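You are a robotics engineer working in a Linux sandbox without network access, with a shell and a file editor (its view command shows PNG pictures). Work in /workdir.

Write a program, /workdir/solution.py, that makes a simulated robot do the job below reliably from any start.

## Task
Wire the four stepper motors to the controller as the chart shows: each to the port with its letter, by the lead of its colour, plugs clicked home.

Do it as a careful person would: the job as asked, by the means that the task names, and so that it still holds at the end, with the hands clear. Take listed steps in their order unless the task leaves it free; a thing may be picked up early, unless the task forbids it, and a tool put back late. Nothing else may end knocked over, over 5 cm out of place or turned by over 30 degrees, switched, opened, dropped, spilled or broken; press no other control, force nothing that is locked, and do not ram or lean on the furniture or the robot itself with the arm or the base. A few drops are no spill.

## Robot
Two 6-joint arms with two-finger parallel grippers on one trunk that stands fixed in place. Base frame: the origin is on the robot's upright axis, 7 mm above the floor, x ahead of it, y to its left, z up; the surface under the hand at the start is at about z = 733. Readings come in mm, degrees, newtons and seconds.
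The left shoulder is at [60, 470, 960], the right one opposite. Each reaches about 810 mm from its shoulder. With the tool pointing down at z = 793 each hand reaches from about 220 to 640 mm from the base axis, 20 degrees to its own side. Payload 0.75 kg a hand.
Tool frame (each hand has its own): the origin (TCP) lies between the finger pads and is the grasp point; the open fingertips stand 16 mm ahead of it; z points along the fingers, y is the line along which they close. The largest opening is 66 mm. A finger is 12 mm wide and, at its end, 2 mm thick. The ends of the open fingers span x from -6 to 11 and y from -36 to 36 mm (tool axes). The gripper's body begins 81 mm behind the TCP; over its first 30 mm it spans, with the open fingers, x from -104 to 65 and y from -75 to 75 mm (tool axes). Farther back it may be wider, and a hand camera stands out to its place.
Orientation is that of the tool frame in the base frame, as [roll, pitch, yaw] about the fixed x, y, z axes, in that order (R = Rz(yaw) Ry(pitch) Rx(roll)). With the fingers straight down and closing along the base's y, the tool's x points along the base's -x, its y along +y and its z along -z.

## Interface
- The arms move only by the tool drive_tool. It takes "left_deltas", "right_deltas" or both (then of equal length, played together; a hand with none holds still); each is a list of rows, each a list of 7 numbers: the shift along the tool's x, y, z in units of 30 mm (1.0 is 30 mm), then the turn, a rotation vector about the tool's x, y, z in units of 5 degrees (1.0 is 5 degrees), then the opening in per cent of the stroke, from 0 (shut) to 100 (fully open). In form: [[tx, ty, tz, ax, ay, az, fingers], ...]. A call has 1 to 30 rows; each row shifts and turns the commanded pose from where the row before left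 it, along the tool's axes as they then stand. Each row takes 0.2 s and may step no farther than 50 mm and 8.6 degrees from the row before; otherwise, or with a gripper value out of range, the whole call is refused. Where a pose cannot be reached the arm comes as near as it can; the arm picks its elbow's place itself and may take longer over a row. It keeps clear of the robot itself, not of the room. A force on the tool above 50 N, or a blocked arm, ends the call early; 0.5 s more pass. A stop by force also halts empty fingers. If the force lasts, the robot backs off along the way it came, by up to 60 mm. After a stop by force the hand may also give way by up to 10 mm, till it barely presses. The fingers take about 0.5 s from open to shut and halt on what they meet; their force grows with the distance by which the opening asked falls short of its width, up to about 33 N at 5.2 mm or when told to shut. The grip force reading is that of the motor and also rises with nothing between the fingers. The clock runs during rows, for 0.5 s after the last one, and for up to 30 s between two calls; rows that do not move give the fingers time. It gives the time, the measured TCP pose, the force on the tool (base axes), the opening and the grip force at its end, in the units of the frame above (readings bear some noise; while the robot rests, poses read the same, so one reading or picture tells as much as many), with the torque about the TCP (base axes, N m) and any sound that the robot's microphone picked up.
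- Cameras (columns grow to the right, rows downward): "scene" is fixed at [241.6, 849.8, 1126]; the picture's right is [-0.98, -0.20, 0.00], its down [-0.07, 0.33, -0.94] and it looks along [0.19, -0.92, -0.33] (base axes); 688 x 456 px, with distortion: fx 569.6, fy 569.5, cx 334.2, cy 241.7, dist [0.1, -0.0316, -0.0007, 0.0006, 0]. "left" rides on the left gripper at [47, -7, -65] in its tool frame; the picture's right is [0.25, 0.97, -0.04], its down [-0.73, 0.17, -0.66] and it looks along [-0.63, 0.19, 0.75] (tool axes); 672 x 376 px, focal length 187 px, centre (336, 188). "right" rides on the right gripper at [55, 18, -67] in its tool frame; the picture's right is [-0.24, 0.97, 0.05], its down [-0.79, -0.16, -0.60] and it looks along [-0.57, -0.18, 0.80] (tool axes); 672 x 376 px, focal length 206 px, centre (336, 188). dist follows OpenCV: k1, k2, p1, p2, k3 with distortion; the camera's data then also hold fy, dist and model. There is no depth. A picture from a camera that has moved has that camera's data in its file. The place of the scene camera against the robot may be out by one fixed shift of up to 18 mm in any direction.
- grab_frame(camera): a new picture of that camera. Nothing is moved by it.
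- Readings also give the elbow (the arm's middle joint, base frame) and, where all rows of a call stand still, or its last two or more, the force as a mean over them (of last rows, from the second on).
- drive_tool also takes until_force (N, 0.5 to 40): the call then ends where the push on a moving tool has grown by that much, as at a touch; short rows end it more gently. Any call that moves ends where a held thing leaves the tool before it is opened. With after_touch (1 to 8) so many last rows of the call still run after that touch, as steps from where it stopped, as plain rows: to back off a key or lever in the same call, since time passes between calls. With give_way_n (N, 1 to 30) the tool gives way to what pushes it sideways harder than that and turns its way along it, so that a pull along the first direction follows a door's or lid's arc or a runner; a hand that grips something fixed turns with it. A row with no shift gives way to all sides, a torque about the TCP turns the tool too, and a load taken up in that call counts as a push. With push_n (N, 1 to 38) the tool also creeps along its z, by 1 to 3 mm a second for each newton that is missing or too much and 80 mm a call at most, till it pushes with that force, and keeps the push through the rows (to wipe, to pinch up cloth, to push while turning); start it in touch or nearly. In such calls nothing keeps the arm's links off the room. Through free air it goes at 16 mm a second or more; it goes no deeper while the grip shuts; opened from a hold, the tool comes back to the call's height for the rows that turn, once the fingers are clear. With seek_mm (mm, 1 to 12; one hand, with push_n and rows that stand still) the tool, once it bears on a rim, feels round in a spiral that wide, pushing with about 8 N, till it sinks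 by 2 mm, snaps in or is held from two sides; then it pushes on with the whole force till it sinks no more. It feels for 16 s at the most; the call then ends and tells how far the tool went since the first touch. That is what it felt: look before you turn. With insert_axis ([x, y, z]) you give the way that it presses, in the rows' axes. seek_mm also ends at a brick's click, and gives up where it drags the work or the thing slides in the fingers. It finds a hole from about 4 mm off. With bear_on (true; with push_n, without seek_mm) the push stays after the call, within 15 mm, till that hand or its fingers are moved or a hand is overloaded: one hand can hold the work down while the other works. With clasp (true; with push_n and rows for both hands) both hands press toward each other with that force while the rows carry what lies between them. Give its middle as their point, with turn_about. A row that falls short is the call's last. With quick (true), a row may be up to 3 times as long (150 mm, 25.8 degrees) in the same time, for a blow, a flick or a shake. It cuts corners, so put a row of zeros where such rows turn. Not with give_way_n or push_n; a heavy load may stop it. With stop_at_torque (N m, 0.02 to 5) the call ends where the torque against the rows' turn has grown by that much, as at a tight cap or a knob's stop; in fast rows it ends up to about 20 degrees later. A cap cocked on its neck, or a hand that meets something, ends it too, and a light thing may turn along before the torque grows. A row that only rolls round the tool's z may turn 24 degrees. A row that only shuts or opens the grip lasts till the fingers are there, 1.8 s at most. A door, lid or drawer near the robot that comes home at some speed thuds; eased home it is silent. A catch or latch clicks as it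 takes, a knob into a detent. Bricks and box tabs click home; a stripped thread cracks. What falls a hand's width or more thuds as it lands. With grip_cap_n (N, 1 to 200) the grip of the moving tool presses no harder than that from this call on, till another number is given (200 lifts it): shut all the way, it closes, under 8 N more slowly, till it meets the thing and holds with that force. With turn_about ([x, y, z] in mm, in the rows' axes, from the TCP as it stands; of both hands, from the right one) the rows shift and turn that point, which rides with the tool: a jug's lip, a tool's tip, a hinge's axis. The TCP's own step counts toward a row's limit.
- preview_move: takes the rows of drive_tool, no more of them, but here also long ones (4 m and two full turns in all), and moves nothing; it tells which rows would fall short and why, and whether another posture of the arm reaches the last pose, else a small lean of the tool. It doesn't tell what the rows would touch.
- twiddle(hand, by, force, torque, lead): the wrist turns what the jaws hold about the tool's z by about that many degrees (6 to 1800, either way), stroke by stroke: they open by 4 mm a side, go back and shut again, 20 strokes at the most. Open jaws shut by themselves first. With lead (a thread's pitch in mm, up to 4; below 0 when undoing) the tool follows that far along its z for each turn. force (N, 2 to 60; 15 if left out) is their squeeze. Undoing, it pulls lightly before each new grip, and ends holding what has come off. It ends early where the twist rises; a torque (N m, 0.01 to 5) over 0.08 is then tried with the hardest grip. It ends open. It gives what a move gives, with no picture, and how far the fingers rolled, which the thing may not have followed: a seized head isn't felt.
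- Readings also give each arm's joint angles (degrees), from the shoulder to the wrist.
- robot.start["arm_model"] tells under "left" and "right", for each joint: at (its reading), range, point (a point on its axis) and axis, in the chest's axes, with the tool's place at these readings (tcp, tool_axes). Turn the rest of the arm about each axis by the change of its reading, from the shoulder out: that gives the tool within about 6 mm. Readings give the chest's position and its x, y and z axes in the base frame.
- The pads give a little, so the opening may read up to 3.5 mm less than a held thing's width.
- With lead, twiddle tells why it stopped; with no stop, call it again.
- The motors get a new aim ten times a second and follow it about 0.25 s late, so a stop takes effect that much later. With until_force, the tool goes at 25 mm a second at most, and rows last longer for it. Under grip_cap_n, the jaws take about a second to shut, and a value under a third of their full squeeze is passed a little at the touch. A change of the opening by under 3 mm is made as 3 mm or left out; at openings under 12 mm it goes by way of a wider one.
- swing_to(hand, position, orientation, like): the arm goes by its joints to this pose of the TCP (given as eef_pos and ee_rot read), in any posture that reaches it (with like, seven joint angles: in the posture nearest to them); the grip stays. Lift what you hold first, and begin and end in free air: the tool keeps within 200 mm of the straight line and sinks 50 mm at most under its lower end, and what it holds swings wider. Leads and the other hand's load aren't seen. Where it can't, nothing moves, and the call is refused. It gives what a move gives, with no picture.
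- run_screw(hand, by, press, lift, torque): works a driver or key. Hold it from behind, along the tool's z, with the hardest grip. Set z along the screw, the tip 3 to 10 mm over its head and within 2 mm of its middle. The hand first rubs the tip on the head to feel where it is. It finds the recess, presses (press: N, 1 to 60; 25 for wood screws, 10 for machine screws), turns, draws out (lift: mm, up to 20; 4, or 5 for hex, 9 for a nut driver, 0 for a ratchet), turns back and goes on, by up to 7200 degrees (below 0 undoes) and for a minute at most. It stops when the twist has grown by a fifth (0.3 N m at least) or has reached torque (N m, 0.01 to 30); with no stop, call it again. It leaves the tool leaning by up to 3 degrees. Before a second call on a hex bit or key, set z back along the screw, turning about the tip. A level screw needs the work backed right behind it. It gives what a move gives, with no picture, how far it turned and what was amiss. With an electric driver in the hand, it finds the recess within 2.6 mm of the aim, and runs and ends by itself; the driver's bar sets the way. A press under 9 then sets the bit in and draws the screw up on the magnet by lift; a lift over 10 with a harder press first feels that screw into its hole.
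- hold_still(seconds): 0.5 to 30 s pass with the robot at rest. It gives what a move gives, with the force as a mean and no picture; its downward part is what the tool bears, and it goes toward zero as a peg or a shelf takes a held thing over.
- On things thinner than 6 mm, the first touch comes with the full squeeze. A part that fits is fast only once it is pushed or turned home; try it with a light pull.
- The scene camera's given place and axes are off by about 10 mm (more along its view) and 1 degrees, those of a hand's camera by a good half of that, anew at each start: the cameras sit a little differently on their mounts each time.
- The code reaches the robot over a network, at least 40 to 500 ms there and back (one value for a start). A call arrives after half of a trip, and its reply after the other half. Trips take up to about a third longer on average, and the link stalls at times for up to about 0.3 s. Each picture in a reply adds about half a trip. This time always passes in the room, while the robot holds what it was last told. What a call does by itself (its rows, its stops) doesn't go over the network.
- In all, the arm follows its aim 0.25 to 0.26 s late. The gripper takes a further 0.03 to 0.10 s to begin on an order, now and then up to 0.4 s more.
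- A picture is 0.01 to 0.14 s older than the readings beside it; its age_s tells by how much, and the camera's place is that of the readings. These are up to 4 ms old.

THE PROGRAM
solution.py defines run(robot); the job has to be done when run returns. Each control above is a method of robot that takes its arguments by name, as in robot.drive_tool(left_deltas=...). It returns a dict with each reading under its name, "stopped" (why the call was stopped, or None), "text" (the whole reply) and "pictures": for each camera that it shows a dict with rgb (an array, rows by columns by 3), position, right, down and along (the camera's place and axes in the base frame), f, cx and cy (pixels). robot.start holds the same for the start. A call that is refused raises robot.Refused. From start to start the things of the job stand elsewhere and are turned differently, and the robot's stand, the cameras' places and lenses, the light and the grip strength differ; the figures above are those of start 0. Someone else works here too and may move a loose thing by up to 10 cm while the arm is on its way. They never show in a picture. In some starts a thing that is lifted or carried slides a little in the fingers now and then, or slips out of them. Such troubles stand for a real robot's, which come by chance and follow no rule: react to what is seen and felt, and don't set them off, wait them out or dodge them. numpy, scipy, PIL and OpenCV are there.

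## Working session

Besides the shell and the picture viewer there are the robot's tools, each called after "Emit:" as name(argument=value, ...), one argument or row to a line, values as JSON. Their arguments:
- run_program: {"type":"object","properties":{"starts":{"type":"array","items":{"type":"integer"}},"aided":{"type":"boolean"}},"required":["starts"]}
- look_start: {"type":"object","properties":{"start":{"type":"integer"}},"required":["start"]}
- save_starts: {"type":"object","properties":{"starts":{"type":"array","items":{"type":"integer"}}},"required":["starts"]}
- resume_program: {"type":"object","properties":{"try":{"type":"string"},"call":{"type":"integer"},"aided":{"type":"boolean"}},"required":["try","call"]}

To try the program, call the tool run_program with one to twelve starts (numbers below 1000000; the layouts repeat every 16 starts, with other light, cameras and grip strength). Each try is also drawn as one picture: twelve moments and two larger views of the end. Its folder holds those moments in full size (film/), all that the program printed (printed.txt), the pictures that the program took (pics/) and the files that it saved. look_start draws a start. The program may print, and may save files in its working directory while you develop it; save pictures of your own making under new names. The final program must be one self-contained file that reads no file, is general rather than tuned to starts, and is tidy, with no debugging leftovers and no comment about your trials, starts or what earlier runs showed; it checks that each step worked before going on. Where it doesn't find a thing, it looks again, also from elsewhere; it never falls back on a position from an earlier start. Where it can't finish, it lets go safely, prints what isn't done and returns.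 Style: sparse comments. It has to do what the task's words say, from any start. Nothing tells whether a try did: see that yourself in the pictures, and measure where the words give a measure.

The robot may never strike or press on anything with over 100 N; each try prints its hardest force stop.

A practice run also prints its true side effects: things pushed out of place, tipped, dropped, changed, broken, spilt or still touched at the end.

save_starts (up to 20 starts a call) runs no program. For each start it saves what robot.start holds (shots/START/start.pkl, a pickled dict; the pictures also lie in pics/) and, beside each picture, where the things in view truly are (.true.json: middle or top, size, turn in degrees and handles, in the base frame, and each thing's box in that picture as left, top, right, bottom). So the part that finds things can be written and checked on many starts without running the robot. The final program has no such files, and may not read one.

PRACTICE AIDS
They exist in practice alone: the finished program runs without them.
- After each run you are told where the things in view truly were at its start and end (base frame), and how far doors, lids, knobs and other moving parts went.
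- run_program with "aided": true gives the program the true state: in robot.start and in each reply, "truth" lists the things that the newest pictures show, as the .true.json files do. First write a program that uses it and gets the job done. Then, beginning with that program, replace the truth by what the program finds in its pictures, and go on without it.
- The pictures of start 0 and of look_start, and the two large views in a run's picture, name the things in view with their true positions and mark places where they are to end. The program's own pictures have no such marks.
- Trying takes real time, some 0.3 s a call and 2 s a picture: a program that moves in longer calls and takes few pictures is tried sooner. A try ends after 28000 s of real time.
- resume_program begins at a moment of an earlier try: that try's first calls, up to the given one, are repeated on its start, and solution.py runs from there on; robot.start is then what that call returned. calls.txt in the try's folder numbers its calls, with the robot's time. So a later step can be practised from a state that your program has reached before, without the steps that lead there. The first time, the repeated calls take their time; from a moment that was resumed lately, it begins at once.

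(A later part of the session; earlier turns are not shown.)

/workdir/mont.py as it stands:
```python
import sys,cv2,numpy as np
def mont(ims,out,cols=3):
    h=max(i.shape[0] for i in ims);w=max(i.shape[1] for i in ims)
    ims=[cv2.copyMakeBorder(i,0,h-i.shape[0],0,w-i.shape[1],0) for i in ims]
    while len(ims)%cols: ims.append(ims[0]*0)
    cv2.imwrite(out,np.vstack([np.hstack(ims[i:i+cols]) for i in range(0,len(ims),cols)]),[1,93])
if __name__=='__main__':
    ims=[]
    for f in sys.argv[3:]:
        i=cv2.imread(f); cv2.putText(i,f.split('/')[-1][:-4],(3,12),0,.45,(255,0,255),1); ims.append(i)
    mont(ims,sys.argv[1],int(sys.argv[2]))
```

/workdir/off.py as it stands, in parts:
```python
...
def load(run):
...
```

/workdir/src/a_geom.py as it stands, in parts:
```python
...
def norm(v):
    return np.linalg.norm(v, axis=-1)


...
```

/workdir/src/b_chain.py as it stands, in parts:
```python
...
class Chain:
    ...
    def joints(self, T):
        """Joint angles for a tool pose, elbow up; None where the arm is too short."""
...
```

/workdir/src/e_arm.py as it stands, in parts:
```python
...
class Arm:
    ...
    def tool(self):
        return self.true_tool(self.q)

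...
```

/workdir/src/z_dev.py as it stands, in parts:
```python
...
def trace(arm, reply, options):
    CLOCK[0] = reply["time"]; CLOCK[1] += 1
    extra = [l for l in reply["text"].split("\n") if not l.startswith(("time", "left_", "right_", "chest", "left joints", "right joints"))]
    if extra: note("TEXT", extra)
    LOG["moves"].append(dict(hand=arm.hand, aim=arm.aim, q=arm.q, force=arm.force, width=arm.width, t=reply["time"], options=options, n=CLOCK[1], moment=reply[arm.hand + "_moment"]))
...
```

```bash
cd /workdir && grep -v "  push" runs/013_start1/notes.txt | cut -c1-220 | head -170
```

```text
  11.1 #4 sight right controller (157, 1.0, array([549.2 , 120.64, 779.7 ,  -0.3 ,  -2.61,   0.35]))
  11.1 #4 sight right motors (172, 1.0, array([ 535.46, -166.04,  770.61,   -0.04,    0.16,    0.41]))
  14.2 #6 sight right controller (146, 1.0, array([-7.4 , -0.14, -7.75, -0.46,  0.88, -0.24]))
  14.2 #6 sight right motors (176, 0.99, array([ 0.69, -0.72,  0.44, -0.16,  0.33, -0.04]))
  25.8 #9 sight right controller (0, 0.0, array([0., 0., 0., 0., 0., 0.]))
  25.8 #9 sight right motors (128, 1.0, array([ 1.78, -0.13,  0.79, -0.06, -0.16, -0.25]))
  38.2 #12 sight right controller (98, 0.98, array([-0.51, -0.57,  0.09, -0.15, -0.14, -0.04]))
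  38.2 #12 sight right motors (150, 0.99, array([-0.42, -0.04,  0.26, -0.15,  0.25,  0.03]))
  41.8 #14 sight right controller (13, 1.0, array([-0.54,  0.34,  0.15,  0.01, -0.09,  0.05]))
  41.8 #14 sight right motors (124, 1.0, array([-0.98, -0.19,  0.29, -0.01, -0.08, -0.01]))
  43.6 #16 sight right controller (0, 0.0, array([0., 0., 0., 0., 0., 0.]))
  43.6 #16 sight right motors (117, 1.0, array([ 0.25, -0.15, -0.08,  0.04, -0.06,  0.05]))
  45.6 #18 sight right controller (203, 1.0, array([ 0.15, -0.01,  0.43,  0.06, -0.21,  0.01]))
  45.6 #18 sight right motors (111, 1.0, array([ 0.02, -0.03, -0.22,  0.06, -0.04,  0.04]))
  47.6 #20 sight right controller (162, 1.0, array([ 0.41,  0.  ,  0.32,  0.07, -0.23, -0.02]))
  47.6 #20 sight right motors (213, 1.0, array([ 0.19,  0.03, -0.09, -0.02, -0.1 , -0.03]))
  47.6 #20 fingers 505 0.96 [ 0.16 -0.56  0.64 -0.06  0.    0.23]
  47.6 #20 [-0.06  0.   -0.02  2.87 -0.73 -0.93  0.    0.   -0.   -0.04 -0.02 -0.   -1.91  0.93 -1.06 -0.22  0.01 -0.23] [ 537.72  109.97  774.88   -0.54    0.97  534.62 -169.53  775.48   -0.58    0.97] 746.68
  49.2 #22 sight right motors (183, 1.0, array([-0.15, -0.21, -0.08, -0.03,  0.03, -0.02]))
  49.2 #22 letters ['Z', 'X', 'E', 'Y'] 3.57 0.55
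  52.2 #25 letters ['X', 'Y', 'Z', 'E'] 3.28 0.6
  52.2 #25 letters ['X', 'Y', 'Z', 'E'] 2.85 0.31
  67.0 #34 sight left controller (109, 1.0, array([ 28.34, -19.82,   1.78,   4.82,  -3.29,  -3.42]))
  67.0 #34 sight left motors (125, 1.0, array([ 3.03, -2.48, -2.37,  0.02,  0.05,  0.06]))
  70.2 #36 sight left controller (100, 1.0, array([-6.71,  6.79, -3.21,  0.86,  0.4 ,  0.37]))
  70.2 #36 sight left motors (111, 0.92, array([ 1.02, -3.35, -1.91,  0.03,  0.02,  0.02]))
  81.6 #39 sight left controller (123, 1.0, array([ 2.72,  0.49,  2.7 , -0.13, -0.79,  0.43]))
  81.6 #39 sight left motors (0, 0.0, array([0., 0., 0., 0., 0., 0.]))
  94.0 #42 sight left controller (109, 0.99, array([-1.16,  0.04,  1.29, -0.01,  0.29,  0.19]))
  94.0 #42 sight left motors (119, 0.86, array([ 1.05, -1.17, -0.01, -0.08, -0.15,  0.2 ]))
  97.5 #44 sight left controller (42, 1.0, array([ 0.06, -1.11,  1.46,  0.08, -0.25, -0.07]))
  97.5 #44 sight left motors (16, 1.0, array([-0.43, -0.6 ,  1.66,  0.11, -0.02, -0.04]))
  99.3 #46 sight left controller (60, 1.0, array([-0.08, -0.16,  0.83,  0.06, -0.48,  0.01]))
  99.3 #46 sight left motors (0, 0.0, array([0., 0., 0., 0., 0., 0.]))
 101.3 #48 sight left controller (133, 1.0, array([ 0.33, -0.01,  0.17, -0.08, -0.42, -0.11]))
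 101.3 #48 sight left motors (83, 0.98, array([ 0.33, -0.67, -0.4 , -0.09, -0.22, -0.06]))
 103.1 #50 sight left controller (139, 1.0, array([ 0.64,  0.23,  0.29, -0.07, -0.36, -0.14]))
 103.1 #50 sight left motors (148, 0.98, array([ 0.55, -1.12, -0.33, -0.08, -0.02, -0.13]))
 103.1 #50 fingers 471 0.92 [-0.43 -0.7   1.21 -0.06 -0.26 -0.03]
 103.1 #50 [-0.61 -0.48 -0.04  2.43 -2.15  3.    0.    0.01  0.03  0.01  0.03 -0.02 -7.39 -1.34 -8.96 -0.5   0.12  0.03] [ 550.09   98.85  776.21   -1.73    0.97  541.25 -180.59  776.67   -1.73    0.97] 747.94
 104.6 #52 sight left controller (106, 1.0, array([ 0.56,  0.64,  0.41,  0.06, -0.14,  0.  ]))
 104.6 #52 letters ['X', 'Y', 'Z', 'E'] 3.52 0.52
 115.2 #61 edges -299.65 -347.08
 115.2 #61 red lead to X of the controller (array([504.3 , 190.99, 754.81]), 124)
 115.2 #61 red lead to X of the motors (array([ 527.25, -311.05,  754.81]), -68)
 115.2 #61 yellow lead to Y of the controller (array([351.2 , 181.43, 754.81]), 92)
 115.2 #61 yellow lead to Y of the motors (array([ 333.75, -336.28,  754.81]), -92)
 115.2 #61 green lead to Z of the controller (array([298.16, 241.8 , 754.81]), 84)
 115.2 #61 green lead to Z of the motors (array([ 314.73, -271.41,  754.81]), -76)
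 115.2 #61 blue lead to E of the controller (array([437.89, 219.  , 754.81]), 76)
 115.2 #61 blue lead to E of the motors (array([ 405.75, -288.28,  754.81]), -92)
 122.6 #63   plug 31 1.0 1.0 [ 0.32  0.2  -0.22 -0.57 -0.17  0.77]
 122.6 #63 WORK green lead to Z of the controller [297.8  242.66 754.59] 84.77
 126.9 #66   plug 34 0.92 1.0 [ 0.47  0.6  -0.36 -0.43 -0.82  0.64]
 129.6 #69   plug 35 0.9 1.0 [ 1.36  0.11 -0.54 -0.18 -1.21  0.53]
 132.9 #73   plug 57 0.9 1.0 [ 0.25 -0.18 -0.31 -1.31 -1.54  0.26]
 132.9 #73 pinch at [-15.99  -0.19   1.43] plug z 5.92 miss [ 0.34 -0.8  -0.81]
 134.5 #74 width 16.3 16.83
 141.6 #79 sight left controller (320, 1.0, array([ 0.71,  0.56,  0.02,  0.05, -0.37,  0.03]))
 141.6 #79   plug 40 0.98 1.0 [ 1.09  0.12 -1.72 -1.48 -3.51  0.46]
 147.3 #86 probe 0 0 [ 0.61 -1.08  0.78] [-1.86 -3.81  0.34] [ 50.6   48.51  77.84 -55.34  39.01 -95.79]
 154.6 #91 TEXT ['heard: snap', 'stops so far: 1', 'stopped in row 4 (left hand): the arm was blocked; the commanded pose is now the measured one']
 154.6 #91 TROUBLE the left arm was stopped: stopped in row 4 (left hand): the arm was blocked; the commanded pose is now the measured one
 156.0 #92 TEXT ['heard: pop', 'stops so far: 1']
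 157.2 #93 TEXT ['stops so far: 1']
 158.4 #94 TEXT ['stops so far: 1']
 159.4 #95 TEXT ['stops so far: 1']
 160.8 #96 TEXT ['stops so far: 1']
 162.2 #97 TEXT ['stops so far: 1']
 162.2 #98   plug 32 1.0 1.0 [-0.29  0.15 -0.43 -0.6  -0.24 -5.41]
 162.2 #98 WORK red lead to X of the controller [504.8  192.1  754.17] 118.59
 162.2 #98 MOVE
 166.5 #99 TEXT ['stops so far: 1']
 168.0 #100 TEXT ['stops so far: 1']
 168.0 #101   plug 72 0.99 1.0 [-1.6   0.75 -1.28 -0.22  0.17  2.51]
 169.2 #102 TEXT ['stops so far: 1']
 170.6 #103 TEXT ['stops so far: 1']
 170.6 #104   plug 67 0.97 1.0 [-0.63 -0.93 -1.11 -0.35  0.04 -5.48]
 172.1 #105 TEXT ['stops so far: 1']
 173.1 #106 TEXT ['stops so far: 1']
 173.9 #107 TEXT ['stops so far: 1']
 173.9 #108   plug 68 0.93 1.0 [-0.64 -0.15 -0.16 -0.16  0.24 -0.17]
 173.9 #108 pinch at [-12.09  -0.53   1.61] plug z 5.51 miss [0.43 0.54 0.  ]
 175.5 #109 TEXT ['stops so far: 1']
 175.5 #109 width 16.3 16.84
 176.7 #110 TEXT ['stops so far: 1']
 181.0 #111 TEXT ['stops so far: 1']
 183.4 #112 TEXT ['stops so far: 1']
 184.8 #113 TEXT ['stops so far: 1']
 185.8 #114 TEXT ['stops so far: 1']
 187.2 #115 TEXT ['stops so far: 1']
 189.6 #116 TEXT ['stops so far: 1']
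 189.6 #117   plug 30 0.94 1.0 [-0.9  -0.48  0.14  0.48 -0.48 -1.05]
 189.6 #117 WORK red lead to X of the controller [404.62 122.27 754.74] 18.95
 191.1 #118 TEXT ['stops so far: 1']
 192.7 #119 TEXT ['stops so far: 1']
 192.7 #120   plug 29 0.97 1.0 [-0.21  0.18 -0.16  0.15 -0.93 -0.31]
 193.9 #121 TEXT ['stops so far: 1']
 195.2 #122 TEXT ['stops so far: 1']
 195.2 #123   plug 52 0.98 1.0 [-0.46  0.27  1.6   0.52 -0.85 -0.97]
 196.4 #124 TEXT ['stops so far: 1']
 197.4 #125 TEXT ['stops so far: 1']
 198.4 #126 TEXT ['stops so far: 1']
 198.4 #127   plug 31 0.58 1.0 [ 0.68 -0.21 -0.46 -0.44 -0.91  3.58]
 198.4 #127 pinch at [-15.52   2.94   1.95] plug z 7.92 miss [-0.6   1.66 -0.28]
 200.0 #128 TEXT ['stops so far: 1']
 200.0 #128 width 16.3 16.84
 201.0 #129 TEXT ['stops so far: 1']
 202.8 #130 TEXT ['stops so far: 1']
 203.6 #131 TEXT ['stops so far: 1']
 205.2 #132 TEXT ['stops so far: 1']
 205.2 #133 sight left controller (284, 1.0, array([ 0.7 ,  0.16,  0.35, -0.09, -0.35,  0.01]))
 205.2 #133   plug 40 0.98 1.0 [-0.37  0.25  1.87  0.   -2.64 -0.08]
 206.3 #134 TEXT ['stops so far: 1']
 207.1 #135 TEXT ['stops so far: 1']
 207.9 #136 TEXT ['stops so far: 1']
 208.7 #137 TEXT ['stops so far: 1']
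 209.5 #138 TEXT ['stops so far: 1']
 210.3 #139 TEXT ['stops so far: 1']
 210.3 #139 probe 0 0 [-0.98 -0.37  0.62] [-0.71 -2.98 -0.24] [ 43.06  39.87  97.12 -72.03  28.63 -82.26]
 211.5 #140 TEXT ['stops so far: 1']
 212.7 #141 TEXT ['stops so far: 1']
 213.9 #142 TEXT ['heard: snap', 'stops so far: 1']
 216.5 #143 TEXT ['stops so far: 1']
 217.9 #144 TEXT ['stops so far: 1']
 218.9 #145 TEXT ['stops so far: 1']
 218.9 #146 sight left controller (174, 1.0, array([ 0.19,  0.08,  0.2 , -0.05, -0.21,  0.02]))
 218.9 #146   plug 30 0.71 1.0 [-1.29 -0.02 -0.04  0.27 -0.13  1.72]
 220.7 #147 TEXT ['stops so far: 1']
 224.2 #148 TEXT ['stops so far: 1']
 226.8 #149 TEXT ['stops so far: 1']
 226.8 #150   plug 30 0.94 1.0 [-1.19  0.94 -0.72  0.19  0.18  5.27]
 226.8 #150 WORK red lead to X of the motors [ 491.89 -246.27  753.51] -62.73
 229.1 #151 TEXT ['stops so far: 1']
 230.5 #152 TEXT ['stops so far: 1']
 230.5 #153   plug 57 0.98 1.0 [ 1.11 -0.78 -1.44  0.26 -1.75 -3.31]
 231.5 #154 TEXT ['stops so far: 1']
 232.5 #155 TEXT ['stops so far: 1']
 232.5 #156   plug 63 0.93 1.0 [ 0.86 -0.87 -1.08  0.74 -1.96 -3.23]
 233.8 #157 TEXT ['stops so far: 1']
 234.8 #158 TEXT ['stops so far: 1']
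 235.7 #159 TEXT ['stops so far: 1']
 235.7 #160   plug 62 0.93 1.0 [ 0.9   0.01 -1.2  -0.06 -3.2  -0.17]
 235.7 #160 pinch at [-16.46  -2.8    2.23] plug z 4.5 miss [-2.75 -0.64 -1.39]
 237.2 #161 TEXT ['stops so far: 1']
 237.2 #161 width 16.3 16.83
 238.4 #162 TEXT ['stops so far: 1']
 240.9 #163 TEXT ['stops so far: 1']
 241.6 #164 TEXT ['stops so far: 1']
 243.7 #165 TEXT ['stops so far: 1']
 243.7 #166 sight right motors (127, 0.93, array([ 0.34, -0.7 , -0.14,  0.17, -1.09,  0.03]))
 243.7 #166   plug 54 1.0 1.0 [ 0.07 -0.38 -0.73  0.18 -4.26 -1.11]
 244.8 #167 TEXT ['stops so far: 1']
 245.6 #168 TEXT ['stops so far: 1']
 246.4 #169 TEXT ['stops so far: 1']
 247.2 #170 TEXT ['stops so far: 1']
 248.0 #171 TEXT ['stops so far: 1']
 248.8 #172 TEXT ['stops so far: 1']
 249.6 #173 TEXT ['stops so far: 1']
 250.4 #174 TEXT ['stops so far: 1']
 251.2 #175 TEXT ['stops so far: 1']
 251.2 #175 probe 0 0 [-0.98 -0.44 -2.22] [ 0.   -3.4  -0.46] [ 46.84  40.84  93.49 -63.88  32.4  -82.74]
 252.4 #176 TEXT ['stops so far: 1']
 253.8 #177 TEXT ['stops so far: 1']
 255.0 #178 TEXT ['stops so far: 1']
 258.0 #179 TEXT ['stops so far: 1']
 259.4 #180 TEXT ['stops so far: 1']
 260.4 #181 TEXT ['stops so far: 1']
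 263.0 #182 TEXT ['stops so far: 1']
 263.0 #183 sight right motors (170, 0.95, array([ 0.36, -0.37, -0.02,  0.07, -1.05, -0.04]))
```

```bash
cd /workdir && sed -i 's/"left joints", "right joints"))/"left joints", "right joints", "stops so far"))/' src/z_dev.py && grep -v "TEXT \['stops so far: [0-9]*'\]" runs/013_start1/notes.txt | grep -v "sight\|  plug\|width" | sed -n '15,230p' | cut -c1-170
```

```text
 115.2 #61 green lead to Z of the motors (array([ 314.73, -271.41,  754.81]), -76)
 115.2 #61 blue lead to E of the controller (array([437.89, 219.  , 754.81]), 76)
 115.2 #61 blue lead to E of the motors (array([ 405.75, -288.28,  754.81]), -92)
 122.6 #63 WORK green lead to Z of the controller [297.8  242.66 754.59] 84.77
 132.9 #73 pinch at [-15.99  -0.19   1.43] plug z 5.92 miss [ 0.34 -0.8  -0.81]
 147.3 #86 probe 0 0 [ 0.61 -1.08  0.78] [-1.86 -3.81  0.34] [ 50.6   48.51  77.84 -55.34  39.01 -95.79]
 148.8 #87   push 4 [ 2.52 -0.5   0.64] [-7.6  1.9  0.6]
 150.2 #88   push 8 [ 4.27 -0.84  0.84] [-15.4   6.4   2.4]
 151.6 #89   push 12 [ 5.61 -1.03  0.6 ] [-20.3   6.2   2.2]
 152.9 #90   push 16 [ 7.56 -1.05  1.03] [-23.4   2.9   1.7]
 154.6 #91 TEXT ['heard: snap', 'stops so far: 1', 'stopped in row 4 (left hand): the arm was blocked; the commanded pose is now the measured one']
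 154.6 #91 TROUBLE the left arm was stopped: stopped in row 4 (left hand): the arm was blocked; the commanded pose is now the measured one
 156.0 #92 TEXT ['heard: pop', 'stops so far: 1']
 162.2 #98 WORK red lead to X of the controller [504.8  192.1  754.17] 118.59
 162.2 #98 MOVE
 173.9 #108 pinch at [-12.09  -0.53   1.61] plug z 5.51 miss [0.43 0.54 0.  ]
 189.6 #117 WORK red lead to X of the controller [404.62 122.27 754.74] 18.95
 198.4 #127 pinch at [-15.52   2.94   1.95] plug z 7.92 miss [-0.6   1.66 -0.28]
 210.3 #139 probe 0 0 [-0.98 -0.37  0.62] [-0.71 -2.98 -0.24] [ 43.06  39.87  97.12 -72.03  28.63 -82.26]
 211.5 #140   push 4 [1.01 0.75 0.81] [-9.8  5.4  5.3]
 212.7 #141   push 8 [ 3.42 -0.16  1.17] [-12.    2.9   1.3]
 213.9 #142 TEXT ['heard: snap', 'stops so far: 1']
 213.9 #142   push 12 [ 7.19 -0.14  1.14] [-15.    2.   -0.3]
 216.5 #143   push -4 [7.89 0.84 0.96] [-4.8  6.2  6.6]
 226.8 #150 WORK red lead to X of the motors [ 491.89 -246.27  753.51] -62.73
 235.7 #160 pinch at [-16.46  -2.8    2.23] plug z 4.5 miss [-2.75 -0.64 -1.39]
 251.2 #175 probe 0 0 [-0.98 -0.44 -2.22] [ 0.   -3.4  -0.46] [ 46.84  40.84  93.49 -63.88  32.4  -82.74]
 252.4 #176   push 4 [ 0.96 -2.65 -2.6 ] [-8.4 -2.4  1.5]
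 253.8 #177   push 8 [ 0.99 -2.52 -2.9 ] [-17.9  -7.1   3.2]
 255.0 #178   push 12 [ 1.08 -2.38 -3.11] [-23.2  -4.5   6.6]
 258.0 #179   push -4 [-5.66  7.57 -3.03] [ 0.2 -0.9  2.9]
 268.8 #190 probe 0 0 [-0.45  1.17  3.1 ] [-0.42  1.09  0.98] [ 45.62  39.52  90.88 -49.99  33.81 -98.69]
 270.1 #191   push 4 [ 1.47 -1.31  3.57] [-7.3 -1.7 -1.2]
 271.4 #192   push 8 [ 1.47 -1.3   3.67] [-16.3  -4.3   1.1]
 272.6 #193   push 12 [ 1.57 -1.24  3.76] [-16.5   1.2   1.4]
 275.6 #194   push -4 [-4.69  8.1   4.6 ] [-4.3 -5.2 -0.2]
 286.2 #206 probe 0 1.8 [-0.39  0.86 -2.99] [-0.34  0.83  0.77] [ 45.58  39.95  91.12 -50.89  33.22 -97.44]
 287.4 #207   push 4 [ 1.48 -0.88 -3.02] [-9.3 -3.   2.5]
 288.9 #208   push 8 [ 1.47 -0.78 -3.13] [-18.8  -6.7   4.4]
 290.1 #209   push 12 [ 1.56 -0.73 -3.25] [-22.4  -4.4   3.3]
 293.1 #210   push -4 [-3.49  5.76 -5.74] [-3.2 -4.6  3.2]
 304.6 #223 probe 0 -1.8 [ 0.08  0.03 -0.1 ] [-0.09  0.89  0.71] [ 45.43  40.02  91.21 -51.04  32.95 -97.21]
 305.8 #224   push 4 [ 1.47 -1.54  0.14] [-12.8  -7.2   2.5]
 307.2 #225   push 8 [ 1.51 -1.44 -0.08] [-20.9  -7.6   5.6]
 308.4 #226   push 12 [ 1.62 -1.29 -0.07] [-22.7  -3.6   5.8]
 311.4 #227   push -4 [-4.5   7.53 -1.24] [-3.2 -4.7  3.2]
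 322.4 #239 probe 1.8 0 [ 0.23 -0.16 -0.6 ] [-0.21  0.76  1.07] [ 45.54  40.02  90.99 -50.94  33.03 -97.46]
 323.6 #240   push 4 [ 1.4  -1.66 -0.58] [-12.8  -6.1   3.3]
 325.1 #241   push 8 [ 1.41 -1.58 -0.68] [-17.9  -5.8   3.5]
 326.2 #242   push 12 [ 1.45 -1.51 -0.79] [-23.3  -5.9   2.9]
 329.4 #243   push -4 [-4.3   5.92 -2.26] [-3.4 -4.6  3.2]
 340.0 #255 probe -1.8 0 [-1.1   0.97 -1.04] [0.06 1.08 1.09] [ 45.39  39.68  91.78 -51.3   32.67 -97.09]
 341.2 #256   push 4 [ 1.48 -2.04 -0.46] [-10.1  -3.6   4.4]
 342.6 #257   push 8 [ 1.49 -1.81 -0.83] [-20.7  -8.6   4.5]
 343.8 #258   push 12 [ 1.57 -1.76 -1.08] [-24.1  -6.5   5.4]
 346.8 #259   push -4 [-3.99  6.76 -3.54] [-4.9 -4.4  2.6]
 357.8 #271 probe 0 3.5 [-0.96 -0.    0.22] [-0.33  0.79  1.13] [ 45.64  39.32  91.47 -51.14  33.54 -97.37]
 359.0 #272   push 4 [ 1.44 -1.77  0.75] [-11.2  -6.1   3.1]
 360.4 #273   push 8 [ 1.5  -1.72  0.56] [-19.1  -8.1   4.5]
 361.7 #274   push 12 [ 1.47 -1.57  0.4 ] [-22.6  -3.5   4.9]
 364.7 #275   push -4 [-3.88  7.04 -0.92] [-2.4 -2.3  3.1]
 375.7 #287 probe 0 -3.5 [-0.54 -0.28 -1.73] [-0.36  1.11  0.8 ] [ 45.52  40.47  91.26 -51.87  32.89 -96.22]
 376.9 #288   push 4 [ 1.31 -1.86 -1.29] [-9.8 -3.6  3.2]
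 378.3 #289   push 8 [ 1.34 -1.92 -1.34] [-15.7  -2.2   4.9]
 379.5 #290   push 12 [ 1.41 -1.87 -1.41] [-25.9  -7.2   3. ]
 382.5 #291   push -4 [-4.41  6.32 -1.77] [-3.4 -4.4  4. ]
 383.9 #292 TROUBLE its plug wouldn't go in
 391.1 #299 WORK red lead to X of the motors [ 436.95 -187.99  753.05] -39.52
 399.8 #309 pinch at [-15.14  -1.3    2.43] plug z 5.42 miss [-0.43 -1.14 -0.65]
 416.8 #326 probe 0 0 [-0.12  0.47  0.17] [ 0.   -2.44  0.25] [ 46.79  40.88  92.99 -63.57  32.73 -83.33]
 418.0 #327   push 4 [ 1.47 -0.34 -0.1 ] [-10.5  -4.9   1.3]
 419.5 #328   push 8 [ 3.29  0.42 -0.01] [-12.   -3.    0.4]
 420.9 #329   push 12 [5.54 0.71 0.08] [-14.6  -1.1  -0.3]
 422.4 #330   push 16 [8.05 0.53 0.18] [-22.7  -3.4   2.1]
 423.8 #331 TEXT ['heard: snap', 'stops so far: 1']
 423.8 #331   push 20 [9.21 0.72 0.06] [-28.1  -1.    3.9]
 428.0 #332   push -4 [9.59 0.38 0.13] [-5.8 -9.5  5. ]
 435.1 #338 WORK yellow lead to Y of the motors [ 332.76 -337.46  753.29] -92.27
 445.0 #348 pinch at [-14.1    0.     0.76] plug z 8.36 miss [-0.3  -0.06  0.13]
 463.1 #365 probe 0 0 [ 0.06  0.47 -0.64] [ 0.72 -2.3   0.11] [ 33.02  30.6  115.37 -94.64  20.74 -60.7 ]
 464.1 #366   push 4 [ 1.61 -0.6  -0.67] [-5.9  0.2  2.3]
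 465.1 #367   push 8 [ 2.12  0.   -0.65] [-13.3  -2.2   2.5]
 466.1 #368   push 12 [ 5.15  0.28 -0.33] [-11.5   1.    0.7]
 467.3 #369 TEXT ['heard: snap', 'stops so far: 1']
 467.3 #369   push 16 [8.19 0.08 0.34] [-16.7   1.7   1.4]
 469.7 #370   push -4 [ 8.75 -0.08  0.41] [-0.6 -3.   3.4]
 479.7 #377 WORK yellow lead to Y of the controller [344.61 146.2  752.89] 92.75
 489.8 #387 pinch at [-16.09   0.48   2.62] plug z 4.08 miss [ 0.22 -0.51 -0.72]
 504.3 #400 probe 0 0 [-0.34  0.4  -0.12] [-0.32 -4.05  0.39] [ 46.8   43.85  87.8  -60.54  33.58 -91.96]
 505.5 #401   push 4 [ 2.02  0.03 -0.05] [-7.1  0.3  1.9]
 506.9 #402   push 8 [ 4.61 -0.43 -0.03] [-13.5   4.5   1.8]
 508.3 #403 TEXT ['heard: snap', 'stops so far: 1']
 508.3 #403   push 12 [ 7.99 -0.62  0.25] [-15.6   2.6   0.4]
 511.3 #404   push -4 [8.77 0.69 0.05] [-4.7  9.2  3.9]
 536.1 #425 green lead to Z of the controller (array([516.66, 172.38, 753.18]), 68)
 536.1 #425 green lead to Z of the motors (array([ 294.68, -291.38,  753.18]), -92)
 536.1 #425 blue lead to E of the controller (array([438.8 , 219.58, 753.18]), 76)
 536.1 #425 blue lead to E of the motors (array([ 398.44, -279.69,  753.18]), -76)
 563.4 #443 green lead to Z of the controller (array([516.48, 172.1 , 753.18]), 60)
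 563.4 #443 green lead to Z of the motors (array([ 293.87, -290.25,  753.18]), -92)
 563.4 #443 blue lead to E of the controller (array([438.24, 219.91, 753.18]), 76)
 563.4 #443 blue lead to E of the motors (array([ 395.87, -282.75,  753.18]), -92)
 590.1 #461 green lead to Z of the controller (array([515.37, 171.47, 753.18]), 68)
 590.1 #461 green lead to Z of the motors (array([ 295.71, -291.46,  753.18]), -92)
 590.1 #461 blue lead to E of the controller (array([438.7 , 218.52, 753.18]), 76)
 590.1 #461 blue lead to E of the motors (array([ 395.46, -281.94,  753.18]), -92)
 597.6 #464 TROUBLE its plug wasn't found
 620.1 #483 green lead to Z of the controller (array([516.13, 172.7 , 753.18]), 68)
 620.1 #483 green lead to Z of the motors (array([ 294.49, -291.62,  753.18]), -92)
 620.1 #483 blue lead to E of the controller (array([439.  , 219.98, 753.18]), 76)
 620.1 #483 blue lead to E of the motors (array([ 397.64, -279.11,  753.18]), -76)
 647.1 #501 green lead to Z of the controller (array([517.73, 172.53, 753.18]), 60)
 647.1 #501 green lead to Z of the motors (array([ 293.5 , -291.2 ,  753.18]), -92)
 647.1 #501 blue lead to E of the controller (array([437.75, 220.65, 753.18]), 84)
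 647.1 #501 blue lead to E of the motors (array([ 395.5 , -282.2 ,  753.18]), -92)
 674.7 #519 green lead to Z of the controller (array([515.37, 172.23, 753.18]), 68)
 674.7 #519 green lead to Z of the motors (array([ 294.52, -291.16,  753.18]), -92)
 674.7 #519 blue lead to E of the controller (array([438.7 , 219.28, 753.18]), 76)
 674.7 #519 blue lead to E of the motors (array([ 394.24, -280.83,  753.18]), -92)
 681.8 #522 TROUBLE its plug wasn't found
 685.6 #526 WORK blue lead to E of the controller [438.45 219.52 753.16] 77.65
 695.3 #536 pinch at [-16.46  -0.3    3.24] plug z 5.11 miss [ 0.68 -1.34  0.46]
 709.5 #549 probe 0 0 [-0.02 -0.49  0.77] [-1.26 -3.2  -0.31] [  53.37   54.44   65.09  -47.98   45.13 -102.63]
 710.9 #550   push 4 [0.87 0.11 0.58] [-7.9  2.8  2.2]
 712.5 #551   push 8 [ 1.59 -0.11 -0.13] [-14.4   4.8   1.6]
 714.1 #552   push 12 [ 5.32 -1.24  0.7 ] [-19.3   7.6   1.4]
 715.7 #553   push 16 [ 7.15 -1.24  0.66] [-23.1   5.5   1.5]
 717.0 #554 TEXT ['stops so far: 2', 'stopped in row 4 (left hand): the arm was blocked; the commanded pose is now the measured one']
 717.0 #554 TROUBLE the left arm was stopped: stopped in row 4 (left hand): the arm was blocked; the commanded pose is now the measured one
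 724.8 #561 WORK blue lead to E of the controller [473.82  32.31 753.55] -14.67
 734.0 #571 pinch at [-15.86   0.2    4.19] plug z 7.32 miss [0.44 0.37 0.93]
 745.3 #583 probe 0 0 [-0.23 -0.43 -0.17] [ 0.3  -5.06 -0.63] [  53.51   54.29   66.26  -50.37   44.06 -100.23]
 746.7 #584   push 4 [ 1.78  0.64 -0.23] [-6.4  3.3  0.6]
 748.3 #585   push 8 [ 2.95 -0.87 -0.06] [-12.6   9.4   1.6]
 749.9 #586   push 12 [ 5.71 -0.78  0.07] [-16.2   3.   -0.5]
 751.5 #587   push 16 [ 8.08 -1.35  0.36] [-22.1   5.6   1.3]
 752.9 #588 TEXT ['stops so far: 3', 'stopped in row 4 (left hand): the arm was blocked; the commanded pose is now the measured one']
 752.9 #588 TROUBLE the left arm was stopped: stopped in row 4 (left hand): the arm was blocked; the commanded pose is now the measured one
 760.8 #595 WORK blue lead to E of the controller [474.88  32.34 753.51] -14.43
 770.2 #605 pinch at [-15.33  -1.46   3.78] plug z 7.44 miss [ 0.54 -0.38  1.46]
 781.4 #617 probe 0 0 [-0.55 -0.3   0.44] [-1.47 -3.81 -0.19] [  53.57   54.49   65.88  -50.44   44.5  -100.22]
 782.8 #618   push 4 [1.35 1.09 0.49] [-7.8  2.8  1.7]
 784.5 #619   push 8 [ 2.64 -0.95  0.44] [-18.4   9.2   3.7]
 786.1 #620   push 12 [ 2.96 -1.35  0.42] [-20.7   7.5   2.8]
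 787.7 #621   push 16 [ 3.18 -1.74  0.39] [-27.2   8.8   3.8]
 789.0 #622 TEXT ['stops so far: 4', 'stopped in row 4 (left hand): the arm was blocked; the commanded pose is now the measured one']
 789.0 #622 TROUBLE the left arm was stopped: stopped in row 4 (left hand): the arm was blocked; the commanded pose is now the measured one
 801.4 #630 WORK green lead to Z of the motors [ 289.09 -293.77  752.83] -97.38
 812.0 #640 TROUBLE its plug isn't between the fingers
 819.0 #645 WORK green lead to Z of the motors [ 278.25 -290.5   752.99] -102.6
 829.5 #655 TROUBLE its plug isn't between the fingers
 836.4 #660 WORK green lead to Z of the motors [ 270.26 -287.35  753.03] -106.14
 846.9 #670 TROUBLE its plug isn't between the fingers
 854.2 #675 WORK blue lead to E of the motors [ 393.74 -304.21  752.79] -100.25
 865.7 #686 TROUBLE its plug isn't between the fingers
 872.9 #691 WORK blue lead to E of the motors [ 386.43 -306.96  753.33] -101.76
 884.3 #702 TROUBLE its plug isn't between the fingers
 891.3 #707 WORK blue lead to E of the motors [ 378.47 -309.11  753.28] -102.7
 903.0 #718 pinch at [-18.6    3.6    1.81] plug z 7.56 miss [ 1.01  1.76 -0.02]
 923.0 #736 probe 0 0 [ 0.14  0.89 -2.8 ] [-1.49 -2.78 -0.08] [ 41.1   34.98 105.5  -74.59  26.8  -76.13]
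 924.2 #737   push 4 [ 1.89 -0.9  -2.96] [-0.8  4.7 -4.9]
 925.4 #738   push 8 [ 3.75  0.15 -2.39] [-6.7  2.6 -4.9]
 926.6 #739   push 12 [ 6.68 -0.26 -0.58] [-15.3  -1.9  -2.1]
 927.8 #740   push 16 [ 7.61 -0.18 -0.12] [-22.8  -0.8   1.4]
 929.0 #741   push 20 [ 7.77  0.02 -0.23] [-29.7  -3.3  -0.1]
 930.2 #742   push 24 [ 8.07  0.2  -0.22] [-31.3   0.2   0.3]
 931.5 #743 TEXT ['stops so far: 5', 'stopped in row 3 (right hand): the arm was blocked; the commanded pose is now the measured one']
 931.5 #743 TROUBLE the right arm was stopped: stopped in row 3 (right hand): the arm was blocked; the commanded pose is now the measured one
 940.7 #750 WORK green lead to Z of the motors [ 254.53 -280.33  752.52] -116.28
 951.1 #760 pinch at [-15.11   0.48   2.69] plug z 6.76 miss [ 0.42 -0.17  0.39]
 966.0 #773 probe 0 0 [-0.36  0.16  0.26] [ 1.96 -2.35  0.26] [ 51.82  48.57  77.5  -55.04  40.1  -89.54]
 967.4 #774   push 4 [2.19 0.3  0.26] [-8.3 -4.7  3. ]
 968.8 #775   push 8 [4.42 0.25 0.17] [-13.8  -4.4   2.7]
 970.2 #776 TEXT ['heard: snap', 'stops so far: 5']
 970.2 #776   push 12 [8.56 0.33 0.29] [-19.1  -6.1   2.2]
 973.6 #777   push -4 [ 8.7  -0.01  0.4 ] [-3.4 -9.8  6. ]
1004.4 #799 green lead to Z of the controller (array([513.77, 175.01, 753.08]), 68)
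1004.4 #799 blue lead to E of the controller (array([479.85,  35.53, 753.08]), 4)
1004.4 #799 blue lead to E of the motors (array([ 495.66, -217.8 ,  753.08]), -28)
1031.2 #817 green lead to Z of the controller (array([516.26, 174.88, 753.08]), 60)
1031.2 #817 blue lead to E of the controller (array([477.79,  39.78, 753.08]), 4)
1031.2 #817 blue lead to E of the motors (array([ 494.64, -217.55,  753.08]), -28)
1058.9 #835 green lead to Z of the controller (array([514.57, 174.52, 753.08]), 68)
1058.9 #835 blue lead to E of the controller (array([477.41,  36.23, 753.08]), 4)
1058.9 #835 blue lead to E of the motors (array([ 494.89, -216.8 ,  753.08]), -20)
1066.4 #838 TROUBLE its plug wasn't found
1088.9 #857 green lead to Z of the controller (array([516.04, 175.11, 753.08]), 68)
1088.9 #857 blue lead to E of the controller (array([480.81,  35.27, 753.08]), 4)
1088.9 #857 blue lead to E of the motors (array([ 495.65, -217.05,  753.08]), -20)
1115.8 #875 green lead to Z of the controller (array([515.95, 174.69, 753.08]), 60)
1115.8 #875 blue lead to E of the controller (array([477.65,  40.78, 753.08]), 12)
1115.8 #875 blue lead to E of the motors (array([ 493.93, -217.72,  753.08]), -28)
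1142.8 #893 green lead to Z of the controller (array([514.52, 174.98, 753.08]), 68)
1142.8 #893 blue lead to E of the controller (array([477.36,  35.19, 753.08]), 4)
1142.8 #893 blue lead to E of the motors (array([ 495.48, -215.9 ,  753.08]), -20)
1150.1 #896 TROUBLE its plug wasn't found
1172.8 #915 green lead to Z of the controller (array([514.37, 174.13, 753.08]), 68)
1172.8 #915 blue lead to E of the controller (array([480.47,  35.77, 753.08]), 4)
1172.8 #915 blue lead to E of the motors (array([ 494.37, -217.8 ,  753.08]), -28)
1199.5 #933 green lead to Z of the controller (array([515.19, 175.64, 753.08]), 60)
1199.5 #933 blue lead to E of the controller (array([477.49,  39.6 , 753.08]), 4)
1199.5 #933 blue lead to E of the motors (array([ 494.98, -217.63,  753.08]), -28)
1226.1 #951 green lead to Z of the controller (array([515.23, 175.17, 753.08]), 68)
1226.1 #951 blue lead to E of the controller (array([476.57,  35.12, 753.08]), -4)
1226.1 #951 blue lead to E of the motors (array([ 494.75, -215.96,  753.08]), -20)
1232.8 #954 TROUBLE its plug wasn't found
1237.2 #958 WORK blue lead to E of the controller [478.72  40.91 753.54] 6.51
1240.0 #961 TROUBLE its plug has gone
1244.7 #966 WORK blue lead to E of the controller [478.64  41.09 753.54] 6.87
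1253.8 #976 pinch at [-14.6    0.44   4.5 ] plug z 7.37 miss [ 1.45 -0.38  1.12]
1264.4 #987 probe 0 0 [-0.59 -0.04 -0.42] [-2.13 -4.8  -0.64] [ 53.57  54.24  66.68 -51.54  43.77 -99.31]
1265.8 #988   push 4 [ 1.    1.16 -0.4 ] [-8.8  4.6  3.2]
1267.3 #989   push 8 [ 1.18  1.31 -0.6 ] [-21.4  14.    4.5]
1269.0 #990   push 12 [ 1.31  0.84 -0.56] [-22.    7.3   4.6]
1272.8 #991   push -4 [-8.72 -9.92 -1.84] [-5.9  9.1  3.2]
1280.4 #1000 probe 0 0 [ 0.4  -1.36  0.15] [-0.58 -2.17  0.32] [  52.89   55.17   61.53  -42.46   48.37 -109.14]
```

```bash
cd /workdir && cat > t10.py <<'E'
from off import *
b,V=load('runs/013_start1')
M=b.log['moves']
for m in M:
    if m['n'] in (89,90,91,92,330,331,552,553,554,586,587,588,621,622,740,741,742,743):
        c=b.arms[m['hand']].chain
        print(m['n'],m['hand'],c.joints(m['aim'])-m['q'],'d',m['aim'][:3,3]-c.tool(m['q'])[:3,3],round(norm(m['aim'][:3,3]-c.tool(m['q'])[:3,3]),1),m['force'],m['moment'],m['width'])
print()
for m in M:
    if 162<=m['n']<=176 or 180<=m['n']<=191:
        c=b.arms[m['hand']].chain
        print(m['n'],m['hand'],m['q'],c.joints(m['aim'])-m['q'],c.tool(m['q'])[:3,3],m['aim'][:3,3],m['force'])
E
python3 t10.py; grep -n "^ *\(91\|554\|743\)\b" runs/013_start1/calls.txt | cut -c1-400
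```

```text
89 left [-4.77 -0.02 -0.82 -1.9   0.42  1.05] d [36.98 37.97  7.66] 53.6 [-20.3   6.2   2.2] [0.14, 0.01, -0.1] 16.3
90 left [-6.35 -0.16 -1.05 -1.84  0.45  0.82] d [47.54 50.85 10.46] 70.4 [-23.4   2.9   1.7] [0.22, -0.02, -0.1] 16.3
91 left [-7.92 -0.17 -1.53 -2.16  0.41  0.65] d [58.96 63.26 13.8 ] 87.6 [-3.7  6.7 -0.9] [-0.17, -0.12, -0.11] 16.3
92 left [ 0.05 -1.04  0.71 -0.34 -0.08  0.35] d [-0.56  0.28  6.53] 6.6 [ 7.3 -8.8 -5.8] [-0.08, 0.08, -0.08] 16.3
330 right [-6.46 -0.89 -2.17 -1.13  0.76 -0.31] d [ 47.92 -45.62  22.32] 69.8 [-22.7  -3.4   2.1] [0.06, 0.19, 0.3] 16.3
331 right [-8.   -0.95 -2.45 -1.89  0.56 -0.27] d [ 57.9  -57.58  25.58] 85.6 [-28.1  -1.    3.9] [-0.17, 0.16, -0.19] 16.3
552 left [-5.32 -0.12 -0.13 -1.81  0.09  1.09] d [41.99 44.61  5.  ] 61.5 [-19.3   7.6   1.4] [-0.08, 0.15, -0.29] 16.3
553 left [-7.2   0.08 -1.01 -1.88  0.36  0.67] d [57.05 59.59  8.16] 82.9 [-23.1   5.5   1.5] [0.29, -0.01, -0.09] 16.3
554 left [-9.03  0.26 -1.8  -2.05  0.31  0.56] d [71.31 73.89 11.26] 103.3 [-0.6  2.1  1.3] [-0.05, -0.08, -0.06] 16.3
586 left [-5.24  0.05 -0.73 -1.15  0.64  0.24] d [41.62 43.48  5.63] 60.5 [-16.2   3.   -0.5] [0.05, 0.03, -0.17] 16.3
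587 left [-7.01  0.05 -1.14 -1.43  0.85  0.27] d [55.22 58.85  8.47] 81.1 [-22.1   5.6   1.3] [0.21, 0.03, -0.34] 16.3
588 left [-8.91  0.32 -2.24 -1.45  0.98 -0.27] d [70.47 73.2  12.16] 102.3 [-1.9  3.4  1.3] [-0.05, -0.01, -0.05] 16.3
621 left [-7.19  0.24 -1.12 -2.09  0.3   0.32] d [57.55 58.76  7.46] 82.6 [-27.2   8.8   3.8] [0.1, -0.04, -0.11] 16.3
622 left [-8.95  0.25 -1.65 -2.21  0.24  0.11] d [70.74 72.61 10.71] 101.9 [0.6 0.  0.6] [-0.02, -0.01, -0.04] 16.3
740 right [-5.8  -1.57 -3.48 -0.41  1.01 -1.45] d [ 47.33 -34.87  34.04] 67.9 [-22.8  -0.8   1.4] [0.07, 0.19, 0.03] 16.3
741 right [-7.   -1.66 -3.79 -1.26  0.98 -0.91] d [ 54.71 -43.89  37.5 ] 79.5 [-29.7  -3.3  -0.1] [-0.04, 0.04, 0.02] 16.3
742 right [-8.11 -1.8  -4.1  -1.45  1.12 -1.01] d [ 61.06 -52.97  40.94] 90.6 [-31.3   0.2   0.3] [-0.1, 0.22, -0.21] 16.3
743 right [-9.14 -1.89 -4.32 -2.14  1.18 -0.31] d [ 66.76 -61.67  43.92] 100.9 [-1.6 -1.9 -0.2] [0.21, -0.12, 0.08] 16.3

162 right [ 48.27  48.73  75.84 -40.97  77.33 -54.13] [-0.37 -1.65 -1.08 -0.38  0.34 -0.1 ] [ 464.5 -208.5  796.9] [ 473.52 -204.73  815.5 ] [ 0.2 -2.  -5.8]
163 right [ 51.07  36.89  99.23 -64.86  34.88 -77.59] [-0.94 -1.92  0.11 -0.27 -0.1  -0.86] [ 463.6 -134.9  796.2] [ 472.27 -137.65  813.23] [ 6.5  8.2 -5.7]
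164 right [ 50.16  39.06  98.83 -68.24  33.33 -74.87] [-0.92 -0.35 -1.2   0.28 -0.03 -0.91] [ 470.3 -137.4  781.8] [ 480.92 -137.41  790.62] [-5.  -6.2  4.4]
165 right [ 49.01  40.37  96.75 -67.47  32.65 -76.69] [-0.96 -0.35 -1.02 -0.03  0.12 -0.64] [ 481.5 -136.7  778.8] [ 492.21 -138.49  787.33] [-6.3 -6.4  3.8]
167 right [ 48.75  40.39  96.61 -67.56  32.56 -76.87] [-0.99 -0.39 -1.08  0.31  0.11 -1.01] [ 483.6 -137.6  779.4] [ 494.38 -139.41  788.33] [-6.1 -5.7  3.3]
168 right [ 48.49  40.44  96.33 -67.11  32.49 -77.64] [-0.95 -0.42 -1.13  0.24  0.15 -0.88] [ 485.6 -138.3  779.8] [ 496.57 -139.73  789.33] [-5.7 -6.1  2.6]
169 right [ 48.35  40.45  95.86 -66.5   32.58 -78.5 ] [-1.01 -0.35 -1.09  0.07  0.07 -0.73] [ 487.6 -137.7  781.4] [ 498.78 -139.64  790.33] [-6.6 -6.1  3.4]
170 right [ 48.06  40.43  95.76 -66.41  32.45 -78.84] [-0.97 -0.31 -1.32  0.36  0.17 -1.02] [ 489.5 -138.9  781.9] [ 500.96 -140.04  791.33] [-5.9 -5.7  3.7]
171 right [ 47.88  40.72  94.96 -65.72  32.51 -79.74] [-0.95 -0.48 -1.02  0.18  0.16 -0.88] [ 492.5 -137.6  782.6] [ 503.18 -139.64  792.33] [-7.  -7.8  4. ]
172 right [ 47.72  40.69  94.6  -65.25  32.5  -80.52] [-1.05 -0.44 -0.96  0.05  0.11 -0.71] [ 494.3 -137.2  784.1] [ 505.36 -140.24  793.33] [-7.5 -6.7  2.6]
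173 right [ 47.32  40.69  94.55 -65.03  32.45 -81.04] [-0.93 -0.46 -1.13  0.1   0.08 -0.75] [ 496.5 -139.9  784.1] [ 507.53 -141.22  794.33] [-6.4 -6.4  3. ]
174 right [ 47.23  40.78  93.82 -64.37  32.48 -81.97] [-0.96 -0.38 -1.01  0.06  0.16 -0.65] [ 499.1 -137.7  786.3] [ 509.76 -140.3   795.33] [-7.1 -6.3  3.1]
175 right [ 46.84  40.84  93.49 -63.88  32.4  -82.74] [-0.84 -0.44 -0.96 -0.11  0.19 -0.48] [ 501.9 -139.2  786.8] [ 511.94 -141.07  796.33] [-7.3 -6.   2.4]
176 right [ 46.52  40.9   93.48 -63.98  32.31 -82.95] [-1.91 -0.62 -1.21 -0.28  0.32 -0.42] [ 503.8 -141.4  786.4] [ 521.63 -150.86  799.32] [-8.4 -2.4  1.5]
180 right [ 48.64  40.2   96.92 -66.25  32.19 -79.19] [-0.52 -1.84 -0.14  0.11  0.07 -0.42] [ 481.3 -138.9  777.8] [ 488.51 -138.2   795.43] [ 7.6  8.2 -6.3]
181 right [ 48.64  39.5   96.98 -56.96  32.23 -88.08] [-0.78 -1.47 -1.1  -0.09  0.41 -0.09] [ 469.1 -140.5  773.6] [ 481.64 -138.86  792.75] [ 0.2  1.7 -6.1]
182 right [ 47.31  39.53  93.52 -52.37  33.49 -94.63] [-1.11 -1.74 -1.01 -0.21  0.22 -0.21] [ 484.8 -138.2  785.8] [ 499.24 -139.12  807.67] [-2.5 -1.4 -6.1]
184 right [ 46.87  39.47  93.4  -52.16  33.4  -95.16] [-0.95 -1.7  -1.1  -0.13  0.28 -0.25] [ 487.7 -140.5  786.7] [ 501.41 -140.19  808.67] [-1.  -0.8 -5.9]
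185 right [ 46.71  39.48  93.08 -51.76  33.41 -95.76] [-0.97 -1.59 -1.26 -0.08  0.39 -0.33] [ 489.4 -140.2  787.9] [ 503.62 -140.06  809.67] [-2.2 -0.1 -4.7]
186 right [ 46.5   39.48  92.62 -51.38  33.46 -96.44] [-0.97 -1.51 -1.22 -0.06  0.42 -0.3 ] [ 492.  -139.8  789.8] [ 505.81 -140.24  810.67] [-2.5 -2.8 -4.6]
187 right [ 46.21  39.46  92.45 -50.97  33.53 -97.1 ] [-0.93 -1.44 -1.39 -0.1   0.39 -0.26] [ 493.8 -141.3  790.5] [ 508.   -140.8   811.67] [-2.6 -1.2 -4.7]
188 right [ 46.07  39.49  91.78 -50.54  33.62 -97.84] [-0.94 -1.31 -1.28 -0.06  0.46 -0.21] [ 496.8 -139.7  793.2] [ 510.21 -140.34  812.67] [-1.9 -3.  -4.2]
189 right [ 45.79  39.5   91.44 -50.14  33.73 -98.46] [-0.92 -1.26 -1.23 -0.16  0.33 -0.14] [ 499.2 -140.6  794.5] [ 512.39 -141.15  813.35] [-2.3 -2.8 -2.9]
190 right [ 45.62  39.52  90.88 -49.99  33.81 -98.69] [-0.96 -1.04 -1.09 -0.09  0.25 -0.34] [ 502.3 -139.7  797.1] [ 514.58 -141.36  813.12] [-5.3 -4.4 -1.7]
191 right [ 45.37  39.55  90.71 -49.9   34.11 -98.95] [-2.11 -1.19 -1.21 -0.47 -0.07 -0.21] [ 504.2 -142.   797.6] [ 524.4  -151.27  816.22] [-7.3 -1.7 -1.2]
91:91 154.6 s drive_tool
554:554 717.0 s drive_tool
743:743 931.5 s drive_tool
```

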